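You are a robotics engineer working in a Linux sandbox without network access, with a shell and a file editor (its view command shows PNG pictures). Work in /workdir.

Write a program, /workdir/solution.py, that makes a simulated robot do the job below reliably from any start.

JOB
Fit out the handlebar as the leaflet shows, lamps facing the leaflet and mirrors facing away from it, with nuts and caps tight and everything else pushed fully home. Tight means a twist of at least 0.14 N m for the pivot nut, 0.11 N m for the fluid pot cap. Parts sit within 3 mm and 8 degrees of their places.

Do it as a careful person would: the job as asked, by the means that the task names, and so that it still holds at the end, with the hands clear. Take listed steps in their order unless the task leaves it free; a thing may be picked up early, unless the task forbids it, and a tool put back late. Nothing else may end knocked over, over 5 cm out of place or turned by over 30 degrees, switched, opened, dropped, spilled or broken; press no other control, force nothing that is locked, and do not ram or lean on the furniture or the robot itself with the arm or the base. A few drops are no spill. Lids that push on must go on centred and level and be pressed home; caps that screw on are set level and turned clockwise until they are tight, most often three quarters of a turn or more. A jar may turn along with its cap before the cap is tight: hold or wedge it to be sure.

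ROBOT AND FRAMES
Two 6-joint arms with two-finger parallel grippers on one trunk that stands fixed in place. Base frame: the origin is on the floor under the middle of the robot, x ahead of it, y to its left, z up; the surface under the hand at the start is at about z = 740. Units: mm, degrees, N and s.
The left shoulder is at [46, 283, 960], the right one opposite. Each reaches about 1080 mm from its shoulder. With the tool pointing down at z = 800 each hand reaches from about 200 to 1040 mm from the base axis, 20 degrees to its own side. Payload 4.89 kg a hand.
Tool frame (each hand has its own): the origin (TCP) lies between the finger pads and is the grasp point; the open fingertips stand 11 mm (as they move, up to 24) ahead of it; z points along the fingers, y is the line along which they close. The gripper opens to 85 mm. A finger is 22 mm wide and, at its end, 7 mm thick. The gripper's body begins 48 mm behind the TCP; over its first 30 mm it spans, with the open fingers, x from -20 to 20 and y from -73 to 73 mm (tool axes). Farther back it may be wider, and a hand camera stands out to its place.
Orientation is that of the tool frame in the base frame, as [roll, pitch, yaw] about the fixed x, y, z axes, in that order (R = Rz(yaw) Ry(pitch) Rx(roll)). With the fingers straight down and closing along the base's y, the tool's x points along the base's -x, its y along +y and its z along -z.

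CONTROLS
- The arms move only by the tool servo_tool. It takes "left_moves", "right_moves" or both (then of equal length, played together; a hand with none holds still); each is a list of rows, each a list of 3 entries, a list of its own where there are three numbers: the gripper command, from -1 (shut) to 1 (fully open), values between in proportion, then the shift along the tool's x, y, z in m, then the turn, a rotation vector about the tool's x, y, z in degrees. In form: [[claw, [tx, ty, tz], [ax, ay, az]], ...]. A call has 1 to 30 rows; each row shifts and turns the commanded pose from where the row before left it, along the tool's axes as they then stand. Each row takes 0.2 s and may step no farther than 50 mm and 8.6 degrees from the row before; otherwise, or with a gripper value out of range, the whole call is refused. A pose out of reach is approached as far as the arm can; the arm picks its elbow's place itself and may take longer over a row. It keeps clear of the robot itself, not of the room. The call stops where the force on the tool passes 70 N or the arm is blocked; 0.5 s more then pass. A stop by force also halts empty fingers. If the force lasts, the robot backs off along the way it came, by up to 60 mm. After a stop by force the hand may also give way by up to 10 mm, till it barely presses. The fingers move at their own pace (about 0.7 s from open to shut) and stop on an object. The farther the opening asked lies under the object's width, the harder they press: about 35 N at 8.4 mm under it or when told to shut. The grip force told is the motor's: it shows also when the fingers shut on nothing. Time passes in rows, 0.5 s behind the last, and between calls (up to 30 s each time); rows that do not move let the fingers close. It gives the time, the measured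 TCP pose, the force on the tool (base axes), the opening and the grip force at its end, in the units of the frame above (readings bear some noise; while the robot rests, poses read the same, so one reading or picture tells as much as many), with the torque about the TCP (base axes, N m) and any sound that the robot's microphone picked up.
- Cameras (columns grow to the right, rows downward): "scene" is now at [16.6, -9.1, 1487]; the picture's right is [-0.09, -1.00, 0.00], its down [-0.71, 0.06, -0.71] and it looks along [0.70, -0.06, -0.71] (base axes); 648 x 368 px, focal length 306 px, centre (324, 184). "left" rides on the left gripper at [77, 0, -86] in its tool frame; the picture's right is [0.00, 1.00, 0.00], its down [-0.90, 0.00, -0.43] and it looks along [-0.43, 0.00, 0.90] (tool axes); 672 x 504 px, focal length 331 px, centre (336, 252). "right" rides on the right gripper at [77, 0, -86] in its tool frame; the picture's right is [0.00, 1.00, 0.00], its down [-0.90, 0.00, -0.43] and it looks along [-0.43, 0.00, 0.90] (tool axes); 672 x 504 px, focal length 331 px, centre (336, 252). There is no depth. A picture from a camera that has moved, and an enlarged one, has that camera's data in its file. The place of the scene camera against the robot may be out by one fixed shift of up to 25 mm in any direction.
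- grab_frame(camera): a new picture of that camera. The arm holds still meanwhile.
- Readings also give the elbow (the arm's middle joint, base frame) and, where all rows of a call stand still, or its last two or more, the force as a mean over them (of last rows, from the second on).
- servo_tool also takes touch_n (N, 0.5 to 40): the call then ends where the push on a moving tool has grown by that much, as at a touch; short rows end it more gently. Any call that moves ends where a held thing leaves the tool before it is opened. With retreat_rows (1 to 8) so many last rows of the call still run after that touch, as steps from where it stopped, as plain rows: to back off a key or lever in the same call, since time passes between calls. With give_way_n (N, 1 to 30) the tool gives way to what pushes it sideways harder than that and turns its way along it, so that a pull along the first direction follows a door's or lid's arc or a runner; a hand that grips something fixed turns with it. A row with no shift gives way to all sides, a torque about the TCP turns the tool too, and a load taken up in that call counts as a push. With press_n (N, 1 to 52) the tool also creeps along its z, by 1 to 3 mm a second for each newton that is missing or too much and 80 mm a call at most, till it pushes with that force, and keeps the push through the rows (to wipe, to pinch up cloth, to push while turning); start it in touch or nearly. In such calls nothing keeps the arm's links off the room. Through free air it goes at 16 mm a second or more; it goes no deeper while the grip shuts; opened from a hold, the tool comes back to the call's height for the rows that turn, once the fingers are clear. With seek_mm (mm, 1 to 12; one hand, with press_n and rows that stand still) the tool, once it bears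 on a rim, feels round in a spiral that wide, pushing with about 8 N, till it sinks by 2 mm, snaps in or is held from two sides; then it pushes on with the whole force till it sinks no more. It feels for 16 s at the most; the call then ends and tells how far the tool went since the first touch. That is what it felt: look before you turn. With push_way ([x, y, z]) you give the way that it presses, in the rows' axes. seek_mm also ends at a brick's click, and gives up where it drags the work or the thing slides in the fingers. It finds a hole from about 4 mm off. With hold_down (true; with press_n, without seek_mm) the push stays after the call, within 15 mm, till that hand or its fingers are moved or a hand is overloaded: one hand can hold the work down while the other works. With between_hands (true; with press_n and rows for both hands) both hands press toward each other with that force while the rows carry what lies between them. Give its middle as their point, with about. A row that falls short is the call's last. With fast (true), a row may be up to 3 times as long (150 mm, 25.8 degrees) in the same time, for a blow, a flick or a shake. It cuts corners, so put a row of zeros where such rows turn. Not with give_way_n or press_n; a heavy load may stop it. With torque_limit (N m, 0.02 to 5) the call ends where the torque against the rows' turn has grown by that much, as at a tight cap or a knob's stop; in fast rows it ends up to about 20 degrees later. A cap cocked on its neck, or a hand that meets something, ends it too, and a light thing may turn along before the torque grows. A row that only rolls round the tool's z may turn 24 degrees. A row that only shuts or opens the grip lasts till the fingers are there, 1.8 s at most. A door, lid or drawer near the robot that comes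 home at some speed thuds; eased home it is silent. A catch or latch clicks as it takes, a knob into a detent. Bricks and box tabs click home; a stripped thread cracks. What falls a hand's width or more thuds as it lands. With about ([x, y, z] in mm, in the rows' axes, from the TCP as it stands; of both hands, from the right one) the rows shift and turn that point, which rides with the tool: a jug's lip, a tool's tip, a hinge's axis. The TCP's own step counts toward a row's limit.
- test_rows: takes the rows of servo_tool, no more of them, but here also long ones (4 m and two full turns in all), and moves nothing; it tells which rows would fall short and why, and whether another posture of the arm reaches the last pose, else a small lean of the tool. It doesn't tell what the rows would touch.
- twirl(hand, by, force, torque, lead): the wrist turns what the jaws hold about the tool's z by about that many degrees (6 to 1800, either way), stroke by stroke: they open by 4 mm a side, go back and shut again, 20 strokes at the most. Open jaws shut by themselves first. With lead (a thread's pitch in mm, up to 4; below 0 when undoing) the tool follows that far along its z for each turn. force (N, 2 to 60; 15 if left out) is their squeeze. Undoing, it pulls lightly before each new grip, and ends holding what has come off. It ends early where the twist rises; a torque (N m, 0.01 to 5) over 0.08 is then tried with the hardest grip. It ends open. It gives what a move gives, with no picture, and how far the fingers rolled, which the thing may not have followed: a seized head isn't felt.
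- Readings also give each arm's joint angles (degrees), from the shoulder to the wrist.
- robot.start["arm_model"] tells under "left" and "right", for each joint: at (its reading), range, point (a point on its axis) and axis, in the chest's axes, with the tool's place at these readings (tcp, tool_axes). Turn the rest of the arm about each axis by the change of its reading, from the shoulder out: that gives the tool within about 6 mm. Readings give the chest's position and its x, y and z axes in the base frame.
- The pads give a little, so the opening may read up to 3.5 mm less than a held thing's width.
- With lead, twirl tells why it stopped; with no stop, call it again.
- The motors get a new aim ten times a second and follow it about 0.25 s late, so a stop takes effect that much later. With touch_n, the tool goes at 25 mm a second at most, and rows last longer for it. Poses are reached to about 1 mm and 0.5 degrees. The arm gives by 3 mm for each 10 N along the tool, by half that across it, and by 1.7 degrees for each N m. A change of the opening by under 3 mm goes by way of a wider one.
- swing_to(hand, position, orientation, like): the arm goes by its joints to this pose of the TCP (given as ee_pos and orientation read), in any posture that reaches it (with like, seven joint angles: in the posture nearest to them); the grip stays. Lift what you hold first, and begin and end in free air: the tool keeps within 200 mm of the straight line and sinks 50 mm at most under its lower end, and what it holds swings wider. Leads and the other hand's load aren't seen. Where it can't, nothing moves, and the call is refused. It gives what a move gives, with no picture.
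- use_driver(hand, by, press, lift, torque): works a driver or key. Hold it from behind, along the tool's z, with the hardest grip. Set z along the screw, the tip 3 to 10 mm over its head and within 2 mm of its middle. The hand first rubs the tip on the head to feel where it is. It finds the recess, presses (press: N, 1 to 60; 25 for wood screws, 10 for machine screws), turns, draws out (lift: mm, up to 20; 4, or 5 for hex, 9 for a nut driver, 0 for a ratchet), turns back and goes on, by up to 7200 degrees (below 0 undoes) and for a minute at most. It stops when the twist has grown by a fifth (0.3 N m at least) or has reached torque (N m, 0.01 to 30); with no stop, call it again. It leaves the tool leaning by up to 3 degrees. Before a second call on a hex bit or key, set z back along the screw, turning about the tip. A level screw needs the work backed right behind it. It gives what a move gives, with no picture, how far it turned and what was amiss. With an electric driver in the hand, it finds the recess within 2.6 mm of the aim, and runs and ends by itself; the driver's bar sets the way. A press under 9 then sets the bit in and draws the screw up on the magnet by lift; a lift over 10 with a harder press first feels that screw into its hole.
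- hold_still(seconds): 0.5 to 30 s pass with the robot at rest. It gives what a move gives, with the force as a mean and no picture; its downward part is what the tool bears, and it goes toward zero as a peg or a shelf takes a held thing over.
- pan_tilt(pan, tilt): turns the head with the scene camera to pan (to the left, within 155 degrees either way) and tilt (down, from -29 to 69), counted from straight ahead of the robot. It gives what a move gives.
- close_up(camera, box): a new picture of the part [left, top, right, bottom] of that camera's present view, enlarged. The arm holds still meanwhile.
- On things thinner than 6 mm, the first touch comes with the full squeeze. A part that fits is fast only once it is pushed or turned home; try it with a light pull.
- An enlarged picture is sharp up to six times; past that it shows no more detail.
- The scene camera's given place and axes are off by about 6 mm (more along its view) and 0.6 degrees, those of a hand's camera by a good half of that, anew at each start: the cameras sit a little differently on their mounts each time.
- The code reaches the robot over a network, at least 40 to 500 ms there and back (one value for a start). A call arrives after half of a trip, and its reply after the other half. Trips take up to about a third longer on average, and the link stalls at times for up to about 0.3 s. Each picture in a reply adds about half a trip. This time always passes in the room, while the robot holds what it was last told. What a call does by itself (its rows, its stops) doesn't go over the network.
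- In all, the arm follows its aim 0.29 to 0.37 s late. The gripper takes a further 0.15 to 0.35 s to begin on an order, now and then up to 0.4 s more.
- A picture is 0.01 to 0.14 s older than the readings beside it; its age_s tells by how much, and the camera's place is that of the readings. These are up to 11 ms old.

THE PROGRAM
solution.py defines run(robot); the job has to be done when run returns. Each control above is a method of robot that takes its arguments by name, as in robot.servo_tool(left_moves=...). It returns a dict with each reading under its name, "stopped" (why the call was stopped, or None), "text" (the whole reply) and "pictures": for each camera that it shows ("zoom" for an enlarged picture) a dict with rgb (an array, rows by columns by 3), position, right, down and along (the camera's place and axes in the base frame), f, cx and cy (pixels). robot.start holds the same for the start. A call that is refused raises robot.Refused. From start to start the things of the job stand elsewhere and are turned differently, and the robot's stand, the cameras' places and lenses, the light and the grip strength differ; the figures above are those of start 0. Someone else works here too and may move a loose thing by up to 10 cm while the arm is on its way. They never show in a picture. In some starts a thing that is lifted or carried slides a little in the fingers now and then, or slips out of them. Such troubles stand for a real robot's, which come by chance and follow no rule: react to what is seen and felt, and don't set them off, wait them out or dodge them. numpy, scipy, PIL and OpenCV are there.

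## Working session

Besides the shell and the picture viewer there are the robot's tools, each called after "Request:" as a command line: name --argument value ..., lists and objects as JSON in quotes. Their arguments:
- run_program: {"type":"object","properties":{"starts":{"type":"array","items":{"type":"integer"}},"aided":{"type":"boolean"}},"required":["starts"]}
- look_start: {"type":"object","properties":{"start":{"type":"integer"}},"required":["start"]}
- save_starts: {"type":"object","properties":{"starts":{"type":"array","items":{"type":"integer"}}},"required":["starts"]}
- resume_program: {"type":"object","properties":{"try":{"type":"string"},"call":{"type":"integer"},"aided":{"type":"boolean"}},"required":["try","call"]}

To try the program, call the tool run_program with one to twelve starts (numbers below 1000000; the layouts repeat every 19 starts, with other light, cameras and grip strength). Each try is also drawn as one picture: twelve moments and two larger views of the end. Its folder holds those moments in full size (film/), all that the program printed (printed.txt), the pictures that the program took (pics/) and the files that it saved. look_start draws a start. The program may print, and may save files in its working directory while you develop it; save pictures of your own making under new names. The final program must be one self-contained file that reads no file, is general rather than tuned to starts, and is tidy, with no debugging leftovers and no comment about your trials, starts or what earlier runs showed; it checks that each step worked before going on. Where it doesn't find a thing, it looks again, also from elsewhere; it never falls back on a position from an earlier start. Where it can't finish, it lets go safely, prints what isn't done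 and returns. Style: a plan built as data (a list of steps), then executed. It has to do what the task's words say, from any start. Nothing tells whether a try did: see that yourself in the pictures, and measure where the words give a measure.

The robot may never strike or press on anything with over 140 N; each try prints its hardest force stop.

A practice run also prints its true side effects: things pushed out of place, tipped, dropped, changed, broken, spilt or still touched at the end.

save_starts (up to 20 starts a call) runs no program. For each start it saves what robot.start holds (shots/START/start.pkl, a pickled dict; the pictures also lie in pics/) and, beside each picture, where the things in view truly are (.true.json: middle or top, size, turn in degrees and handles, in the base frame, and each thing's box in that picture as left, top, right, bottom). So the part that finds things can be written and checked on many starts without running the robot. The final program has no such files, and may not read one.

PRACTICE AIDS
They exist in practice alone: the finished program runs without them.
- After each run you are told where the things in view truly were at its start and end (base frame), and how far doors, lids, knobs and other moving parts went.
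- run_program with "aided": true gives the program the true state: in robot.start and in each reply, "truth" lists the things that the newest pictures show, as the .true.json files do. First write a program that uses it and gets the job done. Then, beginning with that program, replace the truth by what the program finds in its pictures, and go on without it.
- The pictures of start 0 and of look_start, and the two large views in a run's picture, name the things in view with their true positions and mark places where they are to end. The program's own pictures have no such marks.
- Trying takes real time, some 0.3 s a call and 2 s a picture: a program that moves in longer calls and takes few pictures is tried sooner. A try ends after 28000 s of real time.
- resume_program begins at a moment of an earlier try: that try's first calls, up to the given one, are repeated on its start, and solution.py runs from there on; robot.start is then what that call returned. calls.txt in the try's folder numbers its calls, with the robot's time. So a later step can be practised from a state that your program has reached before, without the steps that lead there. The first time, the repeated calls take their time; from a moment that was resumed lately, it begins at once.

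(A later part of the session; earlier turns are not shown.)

Request:
run_program --starts '[107,108,112,113,114,115,116,117]' --aided true

```text
start 107: the program ran to its end; ended at 1621 s after 410 calls; force stops 0; side effects: none; picture: runs/028_start107/film.png
truly, at the start (base frame, mm): ribbed grip middle [579.0, 258.0, 764.0], turned 180.0 degrees; brake lever middle [659.0, 146.0, 755.0], turned 89.0 degrees; ribbed grip middle [579.0, -338.0, 764.0], turned 0.0 degrees; brake lever middle [648.0, -226.0, 755.0], turned -97.0 degrees; bar-end weight middle [580.0, 376.0, 764.0], turned -180.0 degrees; yellow-button switch pod middle [556.0, 141.0, 764.0], turned 167.0 degrees; bar-end weight middle [580.0, -456.0, 764.0], turned 0.0 degrees; red-button switch pod middle [571.0, -196.0, 766.0], turned 0.0 degrees; handlebar mirror middle [846.0, 340.0, 836.0], turned -90.0 degrees; pivot nut middle [715.0, 91.0, 750.0], turned -103.0 degrees; fluid pot cap middle [584.0, 34.0, 747.0], turned -98.0 degrees; indicator lamp middle [659.0, 388.0, 770.0], turned -90.0 degrees; handlebar mirror middle [846.0, -420.0, 836.0], turned -90.0 degrees; pivot nut middle [537.0, -121.0, 750.0], turned -85.0 degrees; fluid pot cap middle [593.0, -106.0, 747.0], turned -78.0 degrees; indicator lamp middle [659.0, -468.0, 770.0], turned -90.0 degrees
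truly, at the end (base frame, mm): ribbed grip middle [740.0, 200.0, 839.0], turned -180.0 degrees; brake lever middle [800.0, 161.0, 840.0], turned 92.0 degrees; ribbed grip middle [740.0, -280.0, 839.0], turned 0.0 degrees; brake lever middle [800.0, -241.0, 840.0], turned -91.0 degrees; bar-end weight middle [740.0, 264.0, 840.0], turned -180.0 degrees; yellow-button switch pod middle [738.0, 126.0, 842.0], turned 180.0 degrees; bar-end weight middle [740.0, -344.0, 840.0], turned 0.0 degrees; red-button switch pod middle [739.0, -206.0, 844.0], turned 0.0 degrees; handlebar mirror middle [741.0, 88.0, 945.0], turned -89.0 degrees; pivot nut middle [796.0, -168.0, 856.0], turned -33.0 degrees; fluid pot cap middle [740.0, 40.0, 875.0], turned -92.0 degrees; indicator lamp middle [799.0, 32.0, 850.0], turned -90.0 degrees; handlebar mirror middle [741.0, -168.0, 945.0], turned -90.0 degrees; pivot nut middle [796.0, 88.0, 856.0], turned -104.0 degrees; fluid pot cap middle [740.0, -120.0, 875.0], turned -75.0 degrees; indicator lamp middle [799.0, -112.0, 850.0], turned -90.0 degrees
.0, 1.2] [-1.0, 0.0, -1.0]
1472    picked gap 24.5
1478    #90 measure_hold true [799.0, 33.0, 876.0] -90.0 1 minus est [-0.2, -0.1, 0.4]
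1481    feel [0.6, 1.0, 10.3] F [0, 2, 0] gap 24.3 S
1484    heard snap
1484    seek [-0.0, 0.3, -0.6] F [0, 0, 1] gap 24.3 S
1485    press [0.1, 0.3, -0.7] F [-4, 1, 17] gap 24.3 
1488    unload [0.1, 0.2, -0.7] F [3, -3, 1] gap 24.3 
1492    home? match 0.68 short 0.1
1492 HEADLAMP real 2071
1498    sighted left [-82.0, 338.3, -94.0] [0.0, 0.0, 0.3] grasp cost 0.0 lean 0 w 39 tilt 0 twist 89
1506    looks 0.73 [0.6, -0.3, -0.4] [0.3, -0.3, 0.0]
1510    picked gap 38.6
1520    feel [-0.2, 0.1, 12.5] F [1, 2, 0] gap 38.6 S
1525    heard snap
1525    seek [0.0, 0.3, 0.1] F [-1, 0, 2] gap 38.6 S
1526    press [0.2, 0.3, -0.0] F [-2, 0, 18] gap 38.6 
1529    unload [0.2, 0.3, 0.0] F [-3, 2, 0] gap 38.6 
1533    missed by [-0.5, -0.5, -3.2] [0.0, 1.0, -0.0]
1533    home? match 0.69 short -0.8
1533 LEFT MIRROR real 2122
1540    #96 sight true [846.0, 340.0, 836.0] -90.0 0 minus est [-0.4, -0.1, 0.4]
1540    sighted left [104.8, 380.2, -94.0] [0.0, 0.0, -0.0] grasp cost 0.0 lean 0 w 18 tilt 40 twist 0
1548    #97 note_looks true [846.0, 340.0, 836.0] -90.0 0 minus est [-1.1, 0.3, 0.5]
1548    looks 0.54 [-0.4, -0.0, 0.2] [-0.2, -0.8, 0.2]
1552    picked gap 18.0
1557    #98 measure_hold true [742.0, 89.0, 975.0] -90.0 0 minus est [-1.1, 0.2, 0.6]
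1559    feel [0.6, -0.6, 12.2] F [-1, 2, -1] gap 18.0 S
1565    heard snap
1565    seek [0.9, 0.1, -0.1] F [-1, 1, 2] gap 18.0 S
1567    press [1.4, -0.0, -0.3] F [-1, 1, 16] gap 18.0 
1569    unload [1.3, -0.0, -0.3] F [-1, 0, 1] gap 18.0 
1573    missed by [1.7, -0.7, -3.1] [1.0, -0.0, -0.0]
1573    home? match 0.91 short 0.0
1573 RIGHT MIRROR real 2180
1581    missed by [2.7, -2.0, 0.6] [-0.0, -0.0, -1.0]
1586    #100 sight true [846.0, -420.0, 836.0] -90.0 0 minus est [-0.2, 0.0, 0.6]
1586    sighted right [105.1, -380.1, -94.0] [0.0, 0.0, -0.5] grasp cost 0.0 lean 0 w 18 tilt 40 twist 0
1594    #101 note_looks true [846.0, -419.0, 836.0] -90.0 1 minus est [-1.1, -0.0, 0.6]
1594    looks 0.58 [-0.2, -0.5, 0.3] [-0.1, -0.8, -0.1]
1598    picked gap 18.1
1603    #102 measure_hold true [740.0, -169.0, 975.0] -90.0 0 minus est [-1.0, 0.1, 0.5]
1606    heard snap
1606    feel [0.0, 0.3, 0.1] F [4, 4, -1] gap 18.1 S
1608    press [0.5, 0.3, -0.1] F [2, 2, 17] gap 18.1 
1609    unload [0.3, 0.3, -0.2] F [-1, 0, 4] gap 18.1 
1614    home? match 0.91 short 0.5
The handlebar is fitted out.

start 108: the program ran to its end; ended at 1755 s after 498 calls; force stops 0; side effects: none; picture: runs/028_start108/film.png
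truly, at the start (base frame, mm): ribbed grip middle [579.0, 258.0, 764.0], turned 180.0 degrees; brake lever middle [660.0, 148.0, 755.0], turned 90.0 degrees; ribbed grip middle [579.0, -338.0, 764.0], turned 0.0 degrees; brake lever middle [650.0, -236.0, 755.0], turned -90.0 degrees; bar-end weight middle [580.0, 376.0, 764.0], turned -180.0 degrees; yellow-button switch pod middle [598.0, 110.0, 764.0], turned -176.0 degrees; bar-end weight middle [580.0, -456.0, 764.0], turned 0.0 degrees; red-button switch pod middle [559.0, -223.0, 766.0], turned 5.0 degrees; handlebar mirror middle [846.0, 340.0, 836.0], turned -90.0 degrees; pivot nut middle [530.0, 74.0, 750.0], turned -99.0 degrees; fluid pot cap middle [582.0, 26.0, 747.0], turned -110.0 degrees; indicator lamp middle [659.0, 388.0, 770.0], turned -90.0 degrees; handlebar mirror middle [846.0, -420.0, 836.0], turned -90.0 degrees; pivot nut middle [591.0, -147.0, 750.0], turned -88.0 degrees; fluid pot cap middle [643.0, -57.0, 747.0], turned -59.0 degrees; indicator lamp middle [659.0, -468.0, 770.0], turned -90.0 degrees
truly, at the end (base frame, mm): ribbed grip middle [740.0, 201.0, 839.0], turned 180.0 degrees; brake lever middle [800.0, 161.0, 840.0], turned 91.0 degrees; ribbed grip middle [740.0, -280.0, 839.0], turned 0.0 degrees; brake lever middle [801.0, -241.0, 838.0], turned -90.0 degrees; bar-end weight middle [740.0, 264.0, 840.0], turned 180.0 degrees; yellow-button switch pod middle [738.0, 126.0, 842.0], turned -180.0 degrees; bar-end weight middle [740.0, -344.0, 840.0], turned 0.0 degrees; red-button switch pod middle [739.0, -206.0, 844.0], turned 0.0 degrees; handlebar mirror middle [846.0, 340.0, 836.0], turned -90.0 degrees; pivot nut middle [796.0, 88.0, 856.0], turned -119.0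 degrees; fluid pot cap middle [582.0, 26.0, 747.0], turned -110.0 degrees; indicator lamp middle [659.0, 388.0, 770.0], turned -90.0 degrees; handlebar mirror middle [846.0, -420.0, 836.0], turned -90.0 degrees; fluid pot cap middle [643.0, -57.0, 747.0], turned -59.0 degrees; indicator lamp middle [659.0, -468.0, 770.0], turned -90.0 degrees; blue key middle [580.0, -40.0, 769.0], turned -90.0 degrees
8.0
1427    STOP it turns too hard, or the strokes slip, at about 0.20 N m [56.0, 127.8, 37.6] [69.3, 166.1, -0.6] 31.5
1488       rolled 720.0
1497       rolled 62.0
1497    twirl 900 False [55.9, 128.4, 37.3] [142.7, 108.0, -0.8] 31.5
left nut: it does not come tight
1502    #109 sight true [796.0, 88.0, 856.0] -119.0 0 minus est [0.1, 0.2, -6.1]
1502    sighted left [56.0, 127.5, 11.3] [-0.3, -0.7, -0.3] grasp cost 0.0 lean 0 w 20 tilt 0 twist 90
1509    #110 note_looks true [796.0, 88.0, 856.0] -119.0 0 minus est [0.1, 0.2, -6.1]
1509    looks 0.31 [-0.5, 0.7, -0.4] [-0.5, -0.1, 0.0]
1509    picked gap 20.6
1510    feel [0.9, -0.9, 11.6] F [-1, 0, 7] gap 0.1 S
left nut: it is not between the fingers
1517    missed by [0.4, -2.3, -6.5] [-1.0, 1.0, -1.0]
1517    #111 sight true [796.0, 88.0, 856.0] -119.0 0 minus est [-0.7, 0.6, -12.4]
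1517    sighted left [56.9, 127.1, 17.6] [-0.2, -0.9, -0.2] grasp cost 0.0 lean 0 w 20 tilt 0 twist 90
left nut: it is not between the fingers
1528    SEARCH left nut
1532    missed by [0.0, 3.0, 1.0] [-0.0, 1.0, 0.0]
1545    inspected #118 [91.0, 126.0, -90.0] -> None down  cpu 0
1557    missed by [-0.6, 4.3, 1.6] [1.0, 0.0, 0.0]
1561    missed by [-1.1, -3.2, -2.0] [-0.0, -1.0, 1.0]
1569    inspected #127 [81.0, 23.0, -90.0] -> None down  cpu 4
1585    missed by [3.7, 0.4, 1.2] [0.0, -0.0, 0.0]
1589    missed by [-3.6, -1.1, -0.9] [-0.0, -0.0, 0.0]
left nut: it is not to be seen
1589    SEARCH left nut
1614    inspected #141 [85.0, 130.0, -90.0] -> None down  cpu 0
1633    inspected #149 [84.0, 13.0, -90.0] -> None down  cpu 0
1640    missed by [2.6, 2.0, 0.5] [-0.0, -0.0, 1.0]
left nut: it is not to be seen
1640 RIGHT NUT real 2337
1640    SEARCH right nut
1644    missed by [-2.6, -2.1, 2.0] [-0.0, 0.0, -0.0]
1670    inspected #161 [88.0, -128.0, -90.0] -> None down  cpu 0
1690    inspected #169 [86.0, -15.0, -90.0] -> None down  cpu 0
1697    missed by [-1.2, -0.8, 5.1] [-1.0, 0.0, -1.0]
right nut: it is not to be seen
1697    SEARCH right nut
1700    missed by [2.1, 1.3, -3.6] [1.0, 0.0, -0.0]
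1706    missed by [-2.9, -2.2, 0.9] [0.0, 0.0, 0.0]
1714    missed by [3.3, 2.4, 1.1] [-1.0, -1.0, 0.0]
1722    inspected #181 [87.0, -130.0, -90.0] -> None down  cpu 0
1742    inspected #189 [85.0, -17.0, -90.0] -> None down  cpu 1
right nut: it is not to be seen
Stopped: a part would not go on
Not done: key, display, headlamp, left nut, left cap, left indicator, left mirror, right nut, right cap, right indicator, right mirror

start 112: the program ran to its end; ended at 1467 s after 372 calls; force stops 0; side effects: none; picture: runs/028_start112/film.png
truly, at the start (base frame, mm): ribbed grip middle [579.0, 258.0, 764.0], turned 180.0 degrees; brake lever middle [660.0, 148.0, 755.0], turned 90.0 degrees; ribbed grip middle [579.0, -338.0, 764.0], turned 0.0 degrees; brake lever middle [651.0, -228.0, 755.0], turned -94.0 degrees; bar-end weight middle [580.0, 376.0, 764.0], turned -180.0 degrees; yellow-button switch pod middle [549.0, 148.0, 764.0], turned 165.0 degrees; bar-end weight middle [580.0, -456.0, 764.0], turned 0.0 degrees; red-button switch pod middle [561.0, -204.0, 766.0], turned -23.0 degrees; handlebar mirror middle [846.0, 340.0, 836.0], turned -90.0 degrees; pivot nut middle [559.0, 65.0, 750.0], turned -91.0 degrees; fluid pot cap middle [628.0, 21.0, 747.0], turned -56.0 degrees; indicator lamp middle [659.0, 388.0, 770.0], turned -90.0 degrees; handlebar mirror middle [846.0, -420.0, 836.0], turned -90.0 degrees; pivot nut middle [556.0, -136.0, 750.0], turned -115.0 degrees; fluid pot cap middle [622.0, -85.0, 747.0], turned -52.0 degrees; indicator lamp middle [659.0, -468.0, 770.0], turned -90.0 degrees
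truly, at the end (base frame, mm): ribbed grip middle [740.0, 200.0, 839.0], turned 180.0 degrees; brake lever middle [800.0, 161.0, 840.0], turned 91.0 degrees; ribbed grip middle [740.0, -280.0, 839.0], turned 0.0 degrees; brake lever middle [800.0, -241.0, 840.0], turned -91.0 degrees; bar-end weight middle [740.0, 264.0, 840.0], turned -180.0 degrees; yellow-button switch pod middle [738.0, 126.0, 842.0], turned 180.0 degrees; bar-end weight middle [740.0, -344.0, 840.0], turned 0.0 degrees; red-button switch pod middle [739.0, -206.0, 844.0], turned 0.0 degrees; handlebar mirror middle [741.0, 88.0, 945.0], turned -90.0 degrees; fluid pot cap middle [740.0, 40.0, 875.0], turned -48.0 degrees; indicator lamp middle [799.0, 32.0, 850.0], turned -90.0 degrees; handlebar mirror middle [741.0, -168.0, 945.0], turned -90.0 degrees; pivot nut middle [796.0, -168.0, 856.0], turned -128.0 degrees; fluid pot cap middle [740.0, -120.0, 875.0], turned -45.0 degrees; indicator lamp middle [799.0, -112.0, 850.0], turned -90.0 degrees; blue key middle [688.0, -40.0, 837.0], turned -90.0 degrees
-0.1, -0.6, -0.6] [0.7, -0.4, -0.1]
1324    picked gap 23.8
1331    #80 measure_hold true [799.0, 30.0, 878.0] -90.0 1 minus est [-0.3, -0.8, 0.3]
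1334    heard snap
1334    feel [0.1, 0.3, -0.2] F [2, 1, 0] gap 23.8 S
1336    press [0.5, 0.3, -0.3] F [0, 5, 18] gap 23.8 
1339    unload [0.4, 0.3, -0.3] F [3, 0, 2] gap 23.8 
1343    home? match 0.60 short 0.4
1343 HEADLAMP real 1847
1348    missed by [-0.5, 1.1, -4.6] [1.0, 0.0, -0.0]
1348    sighted left [-81.2, 338.2, -94.0] [0.0, 0.0, 0.5] grasp cost 0.0 lean 0 w 39 tilt 0 twist 89
1357    looks 0.72 [0.4, -0.2, -0.2] [0.2, -0.2, 0.3]
1360    missed by [-0.6, -0.6, 3.0] [0.0, -0.0, -0.0]
1360    picked gap 39.0
1371    heard snap
1371    feel [0.1, -0.2, 0.1] F [-1, 1, 0] gap 39.0 S
1373    press [0.1, -0.2, 0.1] F [-3, 2, 18] gap 39.0 
1376    unload [0.1, -0.2, 0.1] F [0, 0, 3] gap 39.0 
1380    home? match 0.63 short -0.7
1380 LEFT MIRROR real 1891
1387    #86 sight true [846.0, 340.0, 836.0] -90.0 0 minus est [0.1, -0.2, 0.1]
1387    sighted left [105.7, 379.9, -94.0] [0.0, 0.0, 0.8] grasp cost 0.0 lean 0 w 18 tilt 40 twist 0
1395    #87 note_looks true [846.0, 340.0, 836.0] -90.0 0 minus est [-1.3, -0.3, 0.1]
1395    looks 0.59 [-0.4, 0.1, 0.2] [0.1, -1.0, -0.0]
1398    missed by [1.1, -0.7, -2.7] [-1.0, 1.0, -1.0]
1398    picked gap 17.9
1404    #88 measure_hold true [741.0, 89.0, 975.0] -90.0 0 minus est [-0.8, 0.4, 0.3]
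1407    heard snap
1407    feel [0.6, -0.1, 0.2] F [0, 0, -2] gap 17.9 S
1409    press [1.0, -0.2, 0.2] F [-1, 1, 18] gap 17.9 
1412    unload [1.0, -0.1, 0.2] F [0, -1, 0] gap 17.9 
1416    missed by [0.5, -1.9, -3.5] [-0.0, 0.0, 0.0]
1416    home? match 0.91 short 0.3
1416 RIGHT MIRROR real 1938
1423    missed by [0.4, -0.6, 3.2] [0.0, 0.0, 0.0]
1429    #90 sight true [846.0, -420.0, 836.0] -90.0 0 minus est [-0.2, -0.0, -0.2]
1429    sighted right [105.2, -379.8, -94.0] [0.0, 0.0, -0.3] grasp cost 0.0 lean 0 w 18 tilt 40 twist 0
1437    #91 note_looks true [846.0, -420.0, 836.0] -90.0 0 minus est [-0.1, -0.4, -0.2]
1437    looks 0.50 [-0.3, 0.4, 0.1] [0.2, -0.5, -0.4]
1441    picked gap 18.0
1446    #92 measure_hold true [742.0, -168.0, 975.0] -90.0 0 minus est [0.2, -0.6, 0.2]
1449    feel [0.5, -1.1, 12.7] F [-1, -1, -1] gap 18.0 S
1452    heard snap
1452    seek [0.1, -0.5, 0.3] F [0, -1, 0] gap 18.0 S
1453    press [0.5, -0.5, 0.2] F [-1, -1, 18] gap 18.0 
1456    unload [0.3, -0.5, 0.2] F [0, 0, 4] gap 18.0 
1460    home? match 0.90 short 0.4
The handlebar is fitted out.

start 113: the program ran to its end; ended at 1483 s after 375 calls; force stops 0; side effects: none; picture: runs/028_start113/film.png
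truly, at the start (base frame, mm): ribbed grip middle [579.0, 258.0, 764.0], turned 180.0 degrees; brake lever middle [660.0, 148.0, 755.0], turned 90.0 degrees; ribbed grip middle [579.0, -338.0, 764.0], turned 0.0 degrees; brake lever middle [648.0, -225.0, 755.0], turned -96.0 degrees; bar-end weight middle [580.0, 376.0, 764.0], turned -180.0 degrees; yellow-button switch pod middle [551.0, 121.0, 764.0], turned 171.0 degrees; bar-end weight middle [580.0, -456.0, 764.0], turned 0.0 degrees; red-button switch pod middle [559.0, -194.0, 766.0], turned 0.0 degrees; handlebar mirror middle [846.0, 340.0, 836.0], turned -90.0 degrees; pivot nut middle [626.0, -48.0, 750.0], turned -94.0 degrees; fluid pot cap middle [573.0, 48.0, 747.0], turned -75.0 degrees; indicator lamp middle [659.0, 388.0, 770.0], turned -90.0 degrees; handlebar mirror middle [846.0, -420.0, 836.0], turned -90.0 degrees; pivot nut middle [650.0, -107.0, 750.0], turned -98.0 degrees; fluid pot cap middle [533.0, -42.0, 747.0], turned -92.0 degrees; indicator lamp middle [659.0, -468.0, 770.0], turned -90.0 degrees
truly, at the end (base frame, mm): ribbed grip middle [740.0, 201.0, 839.0], turned -180.0 degrees; brake lever middle [799.0, 161.0, 840.0], turned 92.0 degrees; ribbed grip middle [740.0, -280.0, 839.0], turned 0.0 degrees; brake lever middle [800.0, -241.0, 840.0], turned -91.0 degrees; bar-end weight middle [740.0, 264.0, 840.0], turned -180.0 degrees; yellow-button switch pod middle [738.0, 126.0, 842.0], turned 180.0 degrees; bar-end weight middle [740.0, -344.0, 840.0], turned 0.0 degrees; red-button switch pod middle [739.0, -206.0, 844.0], turned 0.0 degrees; handlebar mirror middle [741.0, 88.0, 945.0], turned -90.0 degrees; fluid pot cap middle [740.0, 40.0, 875.0], turned -68.0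 degrees; indicator lamp middle [799.0, 32.0, 850.0], turned -90.0 degrees; handlebar mirror middle [741.0, -168.0, 945.0], turned -90.0 degrees; pivot nut middle [796.0, -168.0, 856.0], turned -121.0 degrees; fluid pot cap middle [740.0, -120.0, 875.0], turned -43.0 degrees; indicator lamp middle [799.0, -112.0, 850.0], turned -90.0 degrees; blue key middle [688.0, -40.0, 837.0], turned -90.0 degrees
#79 note_looks true [658.0, 388.0, 770.0] -90.0 1 minus est [-0.0, 0.0, -0.0]
1334    looks 0.89 [-0.0, -0.3, -0.6] [0.5, -0.3, -0.0]
1337    picked gap 24.1
1343    #80 measure_hold true [798.0, 31.0, 877.0] -90.0 1 minus est [0.2, -0.3, 0.2]
1347    heard snap
1347    feel [-0.6, -0.1, 0.1] F [2, 0, 3] gap 24.1 
1348    press [-0.5, -0.2, 0.1] F [-2, 1, 17] gap 24.1 
1351    unload [-0.5, -0.2, 0.0] F [6, -1, 2] gap 24.1 
1356    missed by [-1.1, -0.3, -3.1] [-0.0, 0.0, -0.0]
1356    home? match 0.58 short 0.1
1356 HEADLAMP real 1890
1361    sighted left [-82.0, 337.6, -94.0] [0.0, 0.0, 0.3] grasp cost 0.0 lean 0 w 39 tilt 0 twist 89
1370    looks 0.72 [0.6, 0.0, 0.1] [0.1, -0.2, -0.0]
1374    picked gap 39.2
1384    heard snap
1384    feel [0.4, -0.3, 0.1] F [-1, -1, -3] gap 39.2 S
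1385    press [0.4, -0.4, 0.1] F [-3, -2, 19] gap 39.2 
1388    unload [0.3, -0.4, 0.1] F [-4, -2, 2] gap 39.2 
1393    missed by [1.0, -0.1, -5.2] [-0.0, 0.0, 0.0]
1393    home? match 0.63 short -0.2
1393 LEFT MIRROR real 1937
1400    #86 sight true [846.0, 340.0, 836.0] -90.0 0 minus est [-0.4, 0.0, 0.3]
1400    sighted left [105.6, 380.2, -94.0] [0.0, 0.0, 0.4] grasp cost 0.0 lean 0 w 18 tilt 40 twist 0
1408    #87 note_looks true [846.0, 340.0, 836.0] -90.0 0 minus est [-1.7, -0.8, 0.3]
1408    looks 0.51 [-0.7, 0.3, 0.4] [0.3, -0.9, -0.1]
1412    picked gap 17.9
1417    #88 measure_hold true [741.0, 88.0, 974.0] -90.0 0 minus est [-1.9, -0.1, 0.4]
1421    heard snap
1421    feel [0.9, -0.0, 0.3] F [0, -1, -2] gap 17.9 S
1422    press [0.9, -0.0, 0.2] F [-1, 1, 17] gap 17.9 
1425    unload [0.9, 0.0, 0.2] F [-4, 0, 4] gap 17.9 
1431    missed by [1.5, -0.4, -4.5] [1.0, 0.0, 1.0]
1431    home? match 0.88 short 0.4
1431 RIGHT MIRROR real 1986
1444    #90 sight true [846.0, -420.0, 836.0] -90.0 0 minus est [-0.1, -0.1, -0.1]
1444    sighted right [105.0, -379.7, -94.0] [0.0, 0.0, -0.5] grasp cost 0.0 lean 0 w 18 tilt 39 twist 0
1452    #91 note_looks true [846.0, -420.0, 836.0] -90.0 0 minus est [-0.7, -1.0, -0.0]
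1452    looks 0.61 [-0.8, 0.5, 0.6] [0.5, -1.4, 0.0]
1456    picked gap 18.0
1461    #92 measure_hold true [741.0, -169.0, 975.0] -90.0 1 minus est [-0.8, -0.5, -0.3]
1464    feel [0.3, 0.1, 12.5] F [-1, 0, 0] gap 18.0 S
1467    heard snap
1467    seek [0.1, -0.4, 0.2] F [0, -1, -3] gap 18.0 S
1469    press [0.1, -0.4, 0.2] F [0, -1, 18] gap 18.0 
1472    unload [0.2, -0.4, 0.3] F [3, -1, 0] gap 18.0 
1476    home? match 0.91 short 0.1
The handlebar is fitted out.

start 114: the program ran to its end; ended at 690 s after 190 calls; force stops 0; side effects: none; picture: runs/028_start114/film.png
truly, at the start (base frame, mm): ribbed grip middle [579.0, 258.0, 764.0], turned -180.0 degrees; brake lever middle [660.0, 148.0, 755.0], turned 90.0 degrees; ribbed grip middle [579.0, -338.0, 764.0], turned 0.0 degrees; brake lever middle [651.0, -228.0, 755.0], turned -94.0 degrees; bar-end weight middle [580.0, 376.0, 764.0], turned -180.0 degrees; yellow-button switch pod middle [551.0, 126.0, 764.0], turned -167.0 degrees; bar-end weight middle [580.0, -456.0, 764.0], turned 0.0 degrees; red-button switch pod middle [551.0, -198.0, 766.0], turned -4.0 degrees; handlebar mirror middle [846.0, 340.0, 836.0], turned -90.0 degrees; pivot nut middle [535.0, 5.0, 750.0], turned -73.0 degrees; fluid pot cap middle [635.0, -47.0, 747.0], turned -87.0 degrees; indicator lamp middle [659.0, 388.0, 770.0], turned -90.0 degrees; handlebar mirror middle [846.0, -420.0, 836.0], turned -90.0 degrees; pivot nut middle [634.0, -103.0, 750.0], turned -88.0 degrees; fluid pot cap middle [612.0, 21.0, 747.0], turned -64.0 degrees; indicator lamp middle [659.0, -468.0, 770.0], turned -90.0 degrees
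truly, at the end (base frame, mm): ribbed grip middle [579.0, 258.0, 764.0], turned -180.0 degrees; brake lever middle [660.0, 148.0, 755.0], turned 90.0 degrees; ribbed grip middle [579.0, -338.0, 764.0], turned 0.0 degrees; brake lever middle [651.0, -228.0, 755.0], turned -94.0 degrees; bar-end weight middle [580.0, 376.0, 764.0], turned -180.0 degrees; yellow-button switch pod middle [738.0, 126.0, 842.0], turned -180.0 degrees; bar-end weight middle [580.0, -456.0, 764.0], turned 0.0 degrees; red-button switch pod middle [677.0, -159.0, 769.0], turned -116.0 degrees; handlebar mirror middle [846.0, 340.0, 836.0], turned -90.0 degrees; pivot nut middle [535.0, 5.0, 750.0], turned -73.0 degrees; fluid pot cap middle [635.0, -47.0, 747.0], turned -87.0 degrees; indicator lamp middle [659.0, 388.0, 770.0], turned -90.0 degrees; handlebar mirror middle [846.0, -420.0, 836.0], turned -90.0 degrees; pivot nut middle [656.0, -74.0, 750.0], turned -81.0 degrees; fluid pot cap middle [612.0, 21.0, 747.0], turned -64.0 degrees; indicator lamp middle [659.0, -468.0, 770.0], turned -90.0 degrees
w the measured one
 138    SEARCH right switch pod
 160    inspected #24 [-137.0, -52.0, -84.0] -> [-136.4, -51.8, -84.2] [87.8, -23.3, -23.3] down [-0.0, -1.0, -0.0] cpu 14
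 182    #25 sight true [600.0, -94.0, 756.0] -30.0 180 minus est [-0.0, 0.1, -0.3]
 182    sighted right [-136.4, -51.4, -84.2] [87.8, -23.5, -23.5] grasp cost 125.0 lean 10 w 47.5 tilt 45 twist -60
 190    #26 note_looks true [601.0, -93.0, 756.0] -33.0 179 minus est [-0.5, 1.7, -0.6]
 190    looks 0.92 [-1.6, 0.3, -1.9] [-0.3, 3.9, -5.0]
 192    picked gap 47.5
 192    SET DOWN None
 202    STOP stopped in row 21 (right hand): the held thing left the tool; the commanded pose is now the measured one [-176.1, -99.6, -44.3] [100.7, -100.9, 41.9] 0.0
right switch pod: stopped in row 21 (right hand): the held thing left the tool; the commanded pose is now the measured one
 207    SEARCH right switch pod
 229    inspected #33 [-64.0, -122.0, -71.0] -> None down  cpu 10
 306    inspected #45 [-3.0, 35.0, -75.0] -> None down  cpu 9
right switch pod: it is not to be seen
 319    SEARCH right switch pod
 346    inspected #53 [-62.0, -122.0, -71.0] -> None down  cpu 12
right switch pod: it is not to be seen
 422 LEFT SWITCH POD real 710
 440    #61 sight true [551.0, 126.0, 764.0] -167.0 90 minus est [0.8, 0.1, -0.2]
 440    sighted left [-187.2, 165.9, -78.0] [0.0, 0.0, 12.9] grasp cost 0.0 lean 0 w 47.5 tilt 0 twist 77
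 447    #62 note_looks true [551.0, 126.0, 764.0] -167.0 90 minus est [-0.1, -0.1, -0.2]
 447    looks 0.95 [0.4, 0.1, 0.2] [-1.0, 0.1, 0.2]
 450    picked gap 48.1
 455    #63 measure_hold true [738.0, 292.0, 842.0] 180.0 90 minus est [-0.9, 0.3, 0.3]
 464    heard snap
 464    feel [-0.1, -0.0, -0.0] F [0, 2, 1] gap 48.1 S
 466    press [-0.2, -0.1, -0.0] F [-5, 20, 1] gap 48.1 
 467    unload [-0.2, -0.1, -0.0] F [1, -2, 0] gap 48.1 
 471    home? match 0.73 short 0.1
 471 RIGHT SWITCH POD real 769
 471    SEARCH right switch pod
 475    missed by [-1.1, 1.5, -2.7] [0.0, -0.0, 0.0]
 499    inspected #71 [-62.0, -122.0, -71.0] -> None down  cpu 14
right switch pod: it is not to be seen
 576    SEARCH right switch pod
 605    inspected #85 [-62.0, -123.0, -71.0] -> None down  cpu 13
right switch pod: it is not to be seen
Stopped: a part would not go on
Not done: key, display, headlamp, left grip, left weight, left lever, left nut, left cap, left indicator, left mirror, right switch pod, right grip, right weight, right lever, right nut, right cap, right indicator, right mirror

start 115: the program ran to its end; ended at 1510 s after 437 calls; force stops 0; side effects: none; picture: runs/028_start115/film.png
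truly, at the start (base frame, mm): ribbed grip middle [579.0, 258.0, 764.0], turned 180.0 degrees; brake lever middle [660.0, 148.0, 755.0], turned 90.0 degrees; ribbed grip middle [579.0, -338.0, 764.0], turned 0.0 degrees; brake lever middle [645.0, -231.0, 755.0], turned -95.0 degrees; bar-end weight middle [580.0, 376.0, 764.0], turned -180.0 degrees; yellow-button switch pod middle [578.0, 120.0, 764.0], turned -168.0 degrees; bar-end weight middle [580.0, -456.0, 764.0], turned 0.0 degrees; red-button switch pod middle [553.0, -218.0, 766.0], turned -8.0 degrees; handlebar mirror middle [846.0, 340.0, 836.0], turned -90.0 degrees; pivot nut middle [629.0, -38.0, 750.0], turned -102.0 degrees; fluid pot cap middle [639.0, 27.0, 747.0], turned -125.0 degrees; indicator lamp middle [659.0, 388.0, 770.0], turned -90.0 degrees; handlebar mirror middle [846.0, -420.0, 836.0], turned -90.0 degrees; pivot nut middle [534.0, -83.0, 750.0], turned -95.0 degrees; fluid pot cap middle [539.0, -20.0, 747.0], turned -106.0 degrees; indicator lamp middle [659.0, -468.0, 770.0], turned -90.0 degrees
truly, at the end (base frame, mm): ribbed grip middle [740.0, 200.0, 839.0], turned -180.0 degrees; brake lever middle [800.0, 161.0, 840.0], turned 92.0 degrees; ribbed grip middle [740.0, -280.0, 839.0], turned 0.0 degrees; brake lever middle [799.0, -241.0, 840.0], turned -92.0 degrees; bar-end weight middle [740.0, 264.0, 840.0], turned 180.0 degrees; yellow-button switch pod middle [738.0, 126.0, 842.0], turned 180.0 degrees; bar-end weight middle [740.0, -344.0, 840.0], turned 0.0 degrees; red-button switch pod middle [738.0, -206.0, 844.0], turned 0.0 degrees; handlebar mirror middle [741.0, 88.0, 945.0], turned -89.0 degrees; fluid pot cap middle [740.0, 40.0, 875.0], turned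 146.0 degrees; indicator lamp middle [799.0, 32.0, 850.0], turned -90.0 degrees; handlebar mirror middle [741.0, -168.0, 945.0], turned -90.0 degrees; pivot nut middle [796.0, -168.0, 856.0], turned -119.0 degrees; fluid pot cap middle [740.0, -120.0, 875.0], turned -130.0 degrees; indicator lamp middle [799.0, -112.0, 850.0], turned -90.0 degrees; blue key middle [688.0, -40.0, 837.0], turned -90.0 degrees
ks true [658.0, 388.0, 770.0] -90.0 1 minus est [-0.3, 0.4, -0.5]
1378    looks 0.87 [-0.2, -0.4, -0.9] [0.6, -0.0, -0.1]
1380    picked gap 23.9
1386    #100 measure_hold true [799.0, 33.0, 875.0] -90.0 1 minus est [-0.2, 0.2, -1.1]
1389    heard snap
1389    feel [-0.2, -0.5, 0.0] F [1, -4, -1] gap 23.9 S
1390    press [-0.0, -0.4, -0.1] F [-2, -4, 19] gap 23.9 
1393    unload [-0.0, -0.5, -0.1] F [-2, -3, 0] gap 23.9 
1397    missed by [2.8, 1.3, -3.9] [0.0, -1.0, -0.0]
1397    home? match 0.54 short 0.4
1397 HEADLAMP real 1966
1401    sighted left [-81.9, 337.6, -94.0] [0.0, 0.0, 0.5] grasp cost 0.0 lean 0 w 39 tilt 0 twist 89
1409    looks 0.70 [0.9, -0.2, -0.2] [0.2, -1.0, -0.3]
1412    picked gap 39.0
1421    feel [0.2, -0.8, 12.3] F [0, 1, 0] gap 39.0 S
1425    heard snap
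1425    seek [-0.6, 0.2, -0.1] F [0, 0, 1] gap 38.5 S
1426    press [-0.6, 0.1, -0.1] F [-2, 1, 16] gap 38.5 
1429    unload [-0.6, 0.2, -0.1] F [-1, 0, 3] gap 38.5 
1433    missed by [1.8, 0.3, -5.8] [-0.0, -0.0, 0.0]
1433    home? match 0.61 short -0.6
1433 LEFT MIRROR real 2012
1439    #106 sight true [846.0, 340.0, 836.0] -90.0 0 minus est [-0.5, -0.1, -0.2]
1439    sighted left [105.1, 379.9, -94.0] [0.0, 0.0, -0.3] grasp cost 0.0 lean 0 w 18 tilt 40 twist 0
1446    #107 note_looks true [846.0, 338.0, 836.0] -90.0 1 minus est [-1.2, -0.9, -0.2]
1446    looks 0.56 [-0.6, 0.1, 0.3] [0.5, -0.8, 0.3]
1449    picked gap 18.1
1454    #108 measure_hold true [743.0, 87.0, 976.0] -90.0 1 minus est [-0.9, -0.4, -0.3]
1458    heard snap
1458    feel [0.4, -0.0, 0.2] F [0, 1, -1] gap 18.1 S
1459    press [0.8, 0.1, 0.1] F [0, 4, 17] gap 18.1 
1462    unload [0.7, 0.1, 0.1] F [2, 1, 4] gap 18.1 
1466    home? match 0.89 short 0.3
1466 RIGHT MIRROR real 2057
1478    #110 sight true [846.0, -420.0, 836.0] -90.0 0 minus est [-0.2, -0.3, 0.1]
1478    sighted right [105.3, -379.8, -94.0] [0.0, 0.0, -0.4] grasp cost 0.0 lean 0 w 18 tilt 40 twist 0
1486    #111 note_looks true [846.0, -419.0, 836.0] -90.0 1 minus est [-0.8, 0.2, 0.2]
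1486    looks 0.49 [-0.3, 0.1, 0.3] [-0.2, -0.6, -0.0]
1488    picked gap 18.2
1494    #112 measure_hold true [742.0, -166.0, 975.0] -90.0 0 minus est [0.1, -0.2, 0.2]
1497    heard snap
1497    feel [0.3, 0.1, 0.0] F [-1, -1, 0] gap 18.2 S
1499    press [0.6, 0.1, -0.1] F [-2, -1, 18] gap 18.2 
1500    unload [0.6, 0.1, -0.1] F [-2, 1, 3] gap 18.2 
1504    home? match 0.91 short 0.1
1510    missed by [-0.4, -0.3, 3.8] [-1.0, -1.0, 0.0]
The handlebar is fitted out.

start 116: the program ran to its end; ended at 1330 s after 376 calls; force stops 0; side effects: none; picture: runs/028_start116/film.png
truly, at the start (base frame, mm): ribbed grip middle [579.0, 258.0, 764.0], turned 180.0 degrees; brake lever middle [660.0, 148.0, 755.0], turned 90.0 degrees; ribbed grip middle [579.0, -338.0, 764.0], turned 0.0 degrees; brake lever middle [651.0, -228.0, 755.0], turned -94.0 degrees; bar-end weight middle [580.0, 376.0, 764.0], turned -180.0 degrees; yellow-button switch pod middle [545.0, 136.0, 764.0], turned -179.0 degrees; bar-end weight middle [580.0, -456.0, 764.0], turned 0.0 degrees; red-button switch pod middle [550.0, -195.0, 766.0], turned -10.0 degrees; handlebar mirror middle [846.0, 340.0, 836.0], turned -90.0 degrees; pivot nut middle [532.0, -36.0, 750.0], turned -75.0 degrees; fluid pot cap middle [586.0, 10.0, 747.0], turned -91.0 degrees; indicator lamp middle [659.0, 388.0, 770.0], turned -90.0 degrees; handlebar mirror middle [846.0, -420.0, 836.0], turned -90.0 degrees; pivot nut middle [625.0, -72.0, 750.0], turned -74.0 degrees; fluid pot cap middle [563.0, -104.0, 747.0], turned -90.0 degrees; indicator lamp middle [659.0, -468.0, 770.0], turned -90.0 degrees
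truly, at the end (base frame, mm): ribbed grip middle [740.0, 201.0, 839.0], turned -180.0 degrees; brake lever middle [800.0, 161.0, 840.0], turned 91.0 degrees; ribbed grip middle [740.0, -280.0, 839.0], turned 0.0 degrees; brake lever middle [800.0, -241.0, 840.0], turned -91.0 degrees; bar-end weight middle [740.0, 264.0, 840.0], turned 180.0 degrees; yellow-button switch pod middle [738.0, 126.0, 842.0], turned -180.0 degrees; bar-end weight middle [740.0, -344.0, 840.0], turned 0.0 degrees; red-button switch pod middle [738.0, -206.0, 844.0], turned 0.0 degrees; handlebar mirror middle [741.0, 88.0, 945.0], turned -90.0 degrees; pivot nut middle [796.0, -168.0, 856.0], turned -55.0 degrees; fluid pot cap middle [740.0, 40.0, 875.0], turned -88.0 degrees; indicator lamp middle [799.0, 32.0, 850.0], turned -91.0 degrees; handlebar mirror middle [741.0, -168.0, 945.0], turned -90.0 degrees; fluid pot cap middle [740.0, -120.0, 875.0], turned -85.0 degrees; indicator lamp middle [799.0, -112.0, 850.0], turned -90.0 degrees; blue key middle [688.0, -40.0, 837.0], turned -90.0 degrees
0.8, -1.0] [0.5, -0.6, -0.4]
1206    picked gap 24.3
1212    #80 measure_hold true [799.0, 32.0, 877.0] -91.0 0 minus est [-0.2, -0.3, -0.4]
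1215    feel [0.4, 0.2, 10.1] F [-1, 0, 0] gap 23.9 S
1217    heard snap
1217    seek [0.1, 0.5, 0.2] F [-1, 0, 2] gap 23.9 S
1218    press [0.1, 0.5, 0.2] F [-4, 2, 16] gap 23.9 
1221    unload [0.1, 0.5, 0.2] F [-4, 1, 3] gap 23.9 
1224    missed by [-0.1, 0.7, -3.2] [-0.0, 0.0, -1.0]
1224    home? match 0.74 short -0.1
1224 HEADLAMP real 1721
1229    sighted left [-81.8, 337.9, -94.0] [0.0, 0.0, 0.3] grasp cost 0.0 lean 0 w 39 tilt 0 twist 89
1236    looks 0.78 [0.5, -0.1, 0.1] [0.1, -0.3, 0.4]
1239    picked gap 39.1
1248    heard snap
1248    feel [0.0, -0.2, -0.4] F [-4, 0, -2] gap 39.1 S
1249    press [0.1, -0.2, -0.4] F [-6, 2, 17] gap 39.1 
1251    unload [0.0, -0.2, -0.4] F [-5, 1, 1] gap 39.1 
1255    missed by [0.8, -0.4, -4.4] [-0.0, -0.0, -0.0]
1255    home? match 0.70 short -0.6
1255 LEFT MIRROR real 1753
1262    #86 sight true [846.0, 340.0, 836.0] -90.0 0 minus est [-0.7, -0.2, 0.5]
1262    sighted left [105.0, 380.0, -94.0] [0.0, 0.0, -0.1] grasp cost 0.0 lean 0 w 18 tilt 40 twist 0
1269    #87 note_looks true [846.0, 340.0, 836.0] -90.0 0 minus est [-1.3, 0.1, 0.5]
1269    looks 0.50 [-0.4, 0.0, 0.3] [0.1, -0.7, 0.1]
1271    picked gap 17.9
1276    #88 measure_hold true [742.0, 88.0, 974.0] -90.0 0 minus est [-0.9, -0.6, 0.6]
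1278    feel [0.4, 0.2, 11.6] F [0, 0, -2] gap 17.9 S
1281    heard snap
1281    seek [0.4, -0.1, 0.2] F [-1, 0, 0] gap 17.9 S
1282    press [0.5, -0.1, 0.1] F [-1, 2, 16] gap 17.9 
1285    unload [0.4, -0.0, 0.1] F [0, 0, -2] gap 17.9 
1288    missed by [1.3, 0.1, -2.8] [-0.0, 0.0, -0.0]
1288    home? match 0.91 short 0.3
1288 RIGHT MIRROR real 1789
1301    #90 sight true [846.0, -420.0, 836.0] -90.0 0 minus est [-0.6, 0.2, 0.1]
1301    sighted right [104.8, -380.4, -94.0] [0.0, 0.0, 0.1] grasp cost 0.0 lean 0 w 18 tilt 40 twist 0
1307    #91 note_looks true [846.0, -421.0, 836.0] -90.0 0 minus est [-0.6, -0.8, 0.1]
1307    looks 0.59 [-0.5, -0.1, 0.5] [0.1, -1.0, 0.1]
1310    picked gap 18.0
1315    #92 measure_hold true [741.0, -167.0, 974.0] -90.0 0 minus est [-0.2, -0.0, 0.3]
1318    heard snap
1318    feel [0.0, -0.0, 0.3] F [-1, 0, -3] gap 18.0 S
1319    press [0.3, -0.1, 0.2] F [-2, -1, 18] gap 18.0 
1321    unload [0.2, -0.1, 0.2] F [0, 0, 2] gap 18.0 
1325    missed by [1.1, 0.4, -3.1] [-0.0, -0.0, -0.0]
1325    home? match 0.87 short 0.4
The handlebar is fitted out.

start 117: the program ran to its end; ended at 1456 s after 384 calls; force stops 0; side effects: none; picture: runs/028_start117/film.png
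truly, at the start (base frame, mm): ribbed grip middle [579.0, 258.0, 764.0], turned 180.0 degrees; brake lever middle [660.0, 148.0, 755.0], turned 90.0 degrees; ribbed grip middle [579.0, -338.0, 764.0], turned 0.0 degrees; brake lever middle [651.0, -228.0, 755.0], turned -94.0 degrees; bar-end weight middle [580.0, 376.0, 764.0], turned -180.0 degrees; yellow-button switch pod middle [566.0, 124.0, 764.0], turned 176.0 degrees; bar-end weight middle [580.0, -456.0, 764.0], turned 0.0 degrees; red-button switch pod middle [553.0, -200.0, 766.0], turned -6.0 degrees; handlebar mirror middle [846.0, 340.0, 836.0], turned -90.0 degrees; pivot nut middle [572.0, 61.0, 750.0], turned -105.0 degrees; fluid pot cap middle [575.0, 13.0, 747.0], turned -96.0 degrees; indicator lamp middle [659.0, 388.0, 770.0], turned -90.0 degrees; handlebar mirror middle [846.0, -420.0, 836.0], turned -90.0 degrees; pivot nut middle [650.0, -45.0, 750.0], turned -79.0 degrees; fluid pot cap middle [585.0, -94.0, 747.0], turned -100.0 degrees; indicator lamp middle [659.0, -468.0, 770.0], turned -90.0 degrees
truly, at the end (base frame, mm): ribbed grip middle [740.0, 200.0, 839.0], turned 180.0 degrees; brake lever middle [800.0, 161.0, 840.0], turned 91.0 degrees; ribbed grip middle [740.0, -280.0, 839.0], turned 0.0 degrees; brake lever middle [800.0, -241.0, 840.0], turned -91.0 degrees; bar-end weight middle [740.0, 264.0, 840.0], turned 180.0 degrees; yellow-button switch pod middle [738.0, 126.0, 842.0], turned 180.0 degrees; bar-end weight middle [740.0, -344.0, 840.0], turned 0.0 degrees; red-button switch pod middle [738.0, -206.0, 844.0], turned 0.0 degrees; handlebar mirror middle [741.0, 88.0, 945.0], turned -89.0 degrees; fluid pot cap middle [740.0, 40.0, 875.0], turned -91.0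 degrees; indicator lamp middle [799.0, 32.0, 850.0], turned -90.0 degrees; handlebar mirror middle [741.0, -168.0, 945.0], turned -90.0 degrees; pivot nut middle [796.0, -168.0, 856.0], turned -29.0 degrees; fluid pot cap middle [740.0, -120.0, 875.0], turned -93.0 degrees; indicator lamp middle [799.0, -112.0, 850.0], turned -91.0 degrees; blue key middle [688.0, -40.0, 837.0], turned -90.0 degrees
4    #79 note_looks true [659.0, 388.0, 770.0] -90.0 0 minus est [0.2, -0.1, -0.5]
1314    looks 0.89 [-0.1, -0.4, -1.0] [0.6, 0.1, -0.2]
1317    picked gap 23.9
1324    #80 measure_hold true [799.0, 33.0, 876.0] -90.0 0 minus est [0.2, -0.3, -1.0]
1326    heard snap
1326    feel [-0.1, 0.3, 0.1] F [0, 0, 0] gap 23.9 S
1328    press [-0.1, 0.2, 0.1] F [-3, 2, 19] gap 23.9 
1331    unload [-0.1, 0.2, 0.1] F [1, -4, 2] gap 23.9 
1334    missed by [-1.3, 0.4, -3.0] [-0.0, -0.0, 0.0]
1334    home? match 0.77 short -0.3
1334 HEADLAMP real 1859
1339    sighted left [-82.7, 337.5, -94.0] [0.0, 0.0, 0.3] grasp cost 0.0 lean 0 w 39 tilt 0 twist 89
1348    looks 0.79 [0.8, 0.0, -0.1] [0.0, -0.4, 0.0]
1351    picked gap 38.6
1362    heard snap
1362    feel [0.4, -0.1, 0.1] F [0, 0, -2] gap 38.6 S
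1363    press [0.4, -0.1, 0.1] F [-2, 2, 18] gap 38.6 
1366    unload [0.4, -0.1, 0.1] F [-2, 0, 3] gap 38.6 
1370    missed by [-0.6, -0.1, -4.7] [-0.0, -0.0, 0.0]
1370    home? match 0.67 short -0.5
1370 LEFT MIRROR real 1903
1377    #86 sight true [846.0, 340.0, 836.0] -90.0 0 minus est [-1.0, 0.5, -0.2]
1377    sighted left [103.2, 380.6, -94.0] [0.0, 0.0, -1.2] grasp cost 0.0 lean 0 w 18 tilt 39 twist 1
1385    #87 note_looks true [846.0, 340.0, 836.0] -91.0 0 minus est [-0.8, -0.7, -0.1]
1385    looks 0.56 [-0.5, 0.3, 0.4] [0.5, -0.7, 0.0]
1388    picked gap 17.8
1393    #88 measure_hold true [744.0, 87.0, 975.0] -90.0 1 minus est [-0.3, -0.2, 0.3]
1397    feel [0.0, -0.8, 12.4] F [-2, 0, 0] gap 17.8 S
1401    heard snap
1401    seek [-0.9, 0.0, 0.1] F [0, 0, 0] gap 17.8 S
1403    press [-0.7, -0.0, 0.0] F [-1, 1, 18] gap 17.8 
1405    unload [-0.7, -0.0, 0.0] F [-1, 0, -1] gap 17.8 
1409    missed by [1.5, 1.3, -2.7] [0.0, 1.0, 0.0]
1409    home? match 0.90 short -0.0
1409 RIGHT MIRROR real 1956
1422    #90 sight true [846.0, -420.0, 836.0] -90.0 0 minus est [-0.3, 0.2, 0.9]
1422    sighted right [106.5, -379.5, -94.0] [0.0, 0.0, -0.6] grasp cost 0.0 lean 0 w 18 tilt 40 twist 0
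1430    #91 note_looks true [846.0, -419.0, 836.0] -90.0 0 minus est [-1.8, 0.2, 1.0]
1430    looks 0.60 [-0.3, 0.7, 0.4] [0.4, -0.7, -0.4]
1433    picked gap 18.2
1438    #92 measure_hold true [741.0, -168.0, 974.0] -90.0 0 minus est [-1.3, 0.1, 1.1]
1441    heard snap
1441    feel [0.8, 0.1, 0.4] F [2, -1, -1] gap 18.2 S
1443    press [1.1, 0.1, 0.3] F [-2, -1, 20] gap 18.2 
1446    unload [0.9, 0.1, 0.3] F [-2, -4, 1] gap 18.2 
1450    home? match 0.90 short 0.5
The handlebar is fitted out.
```

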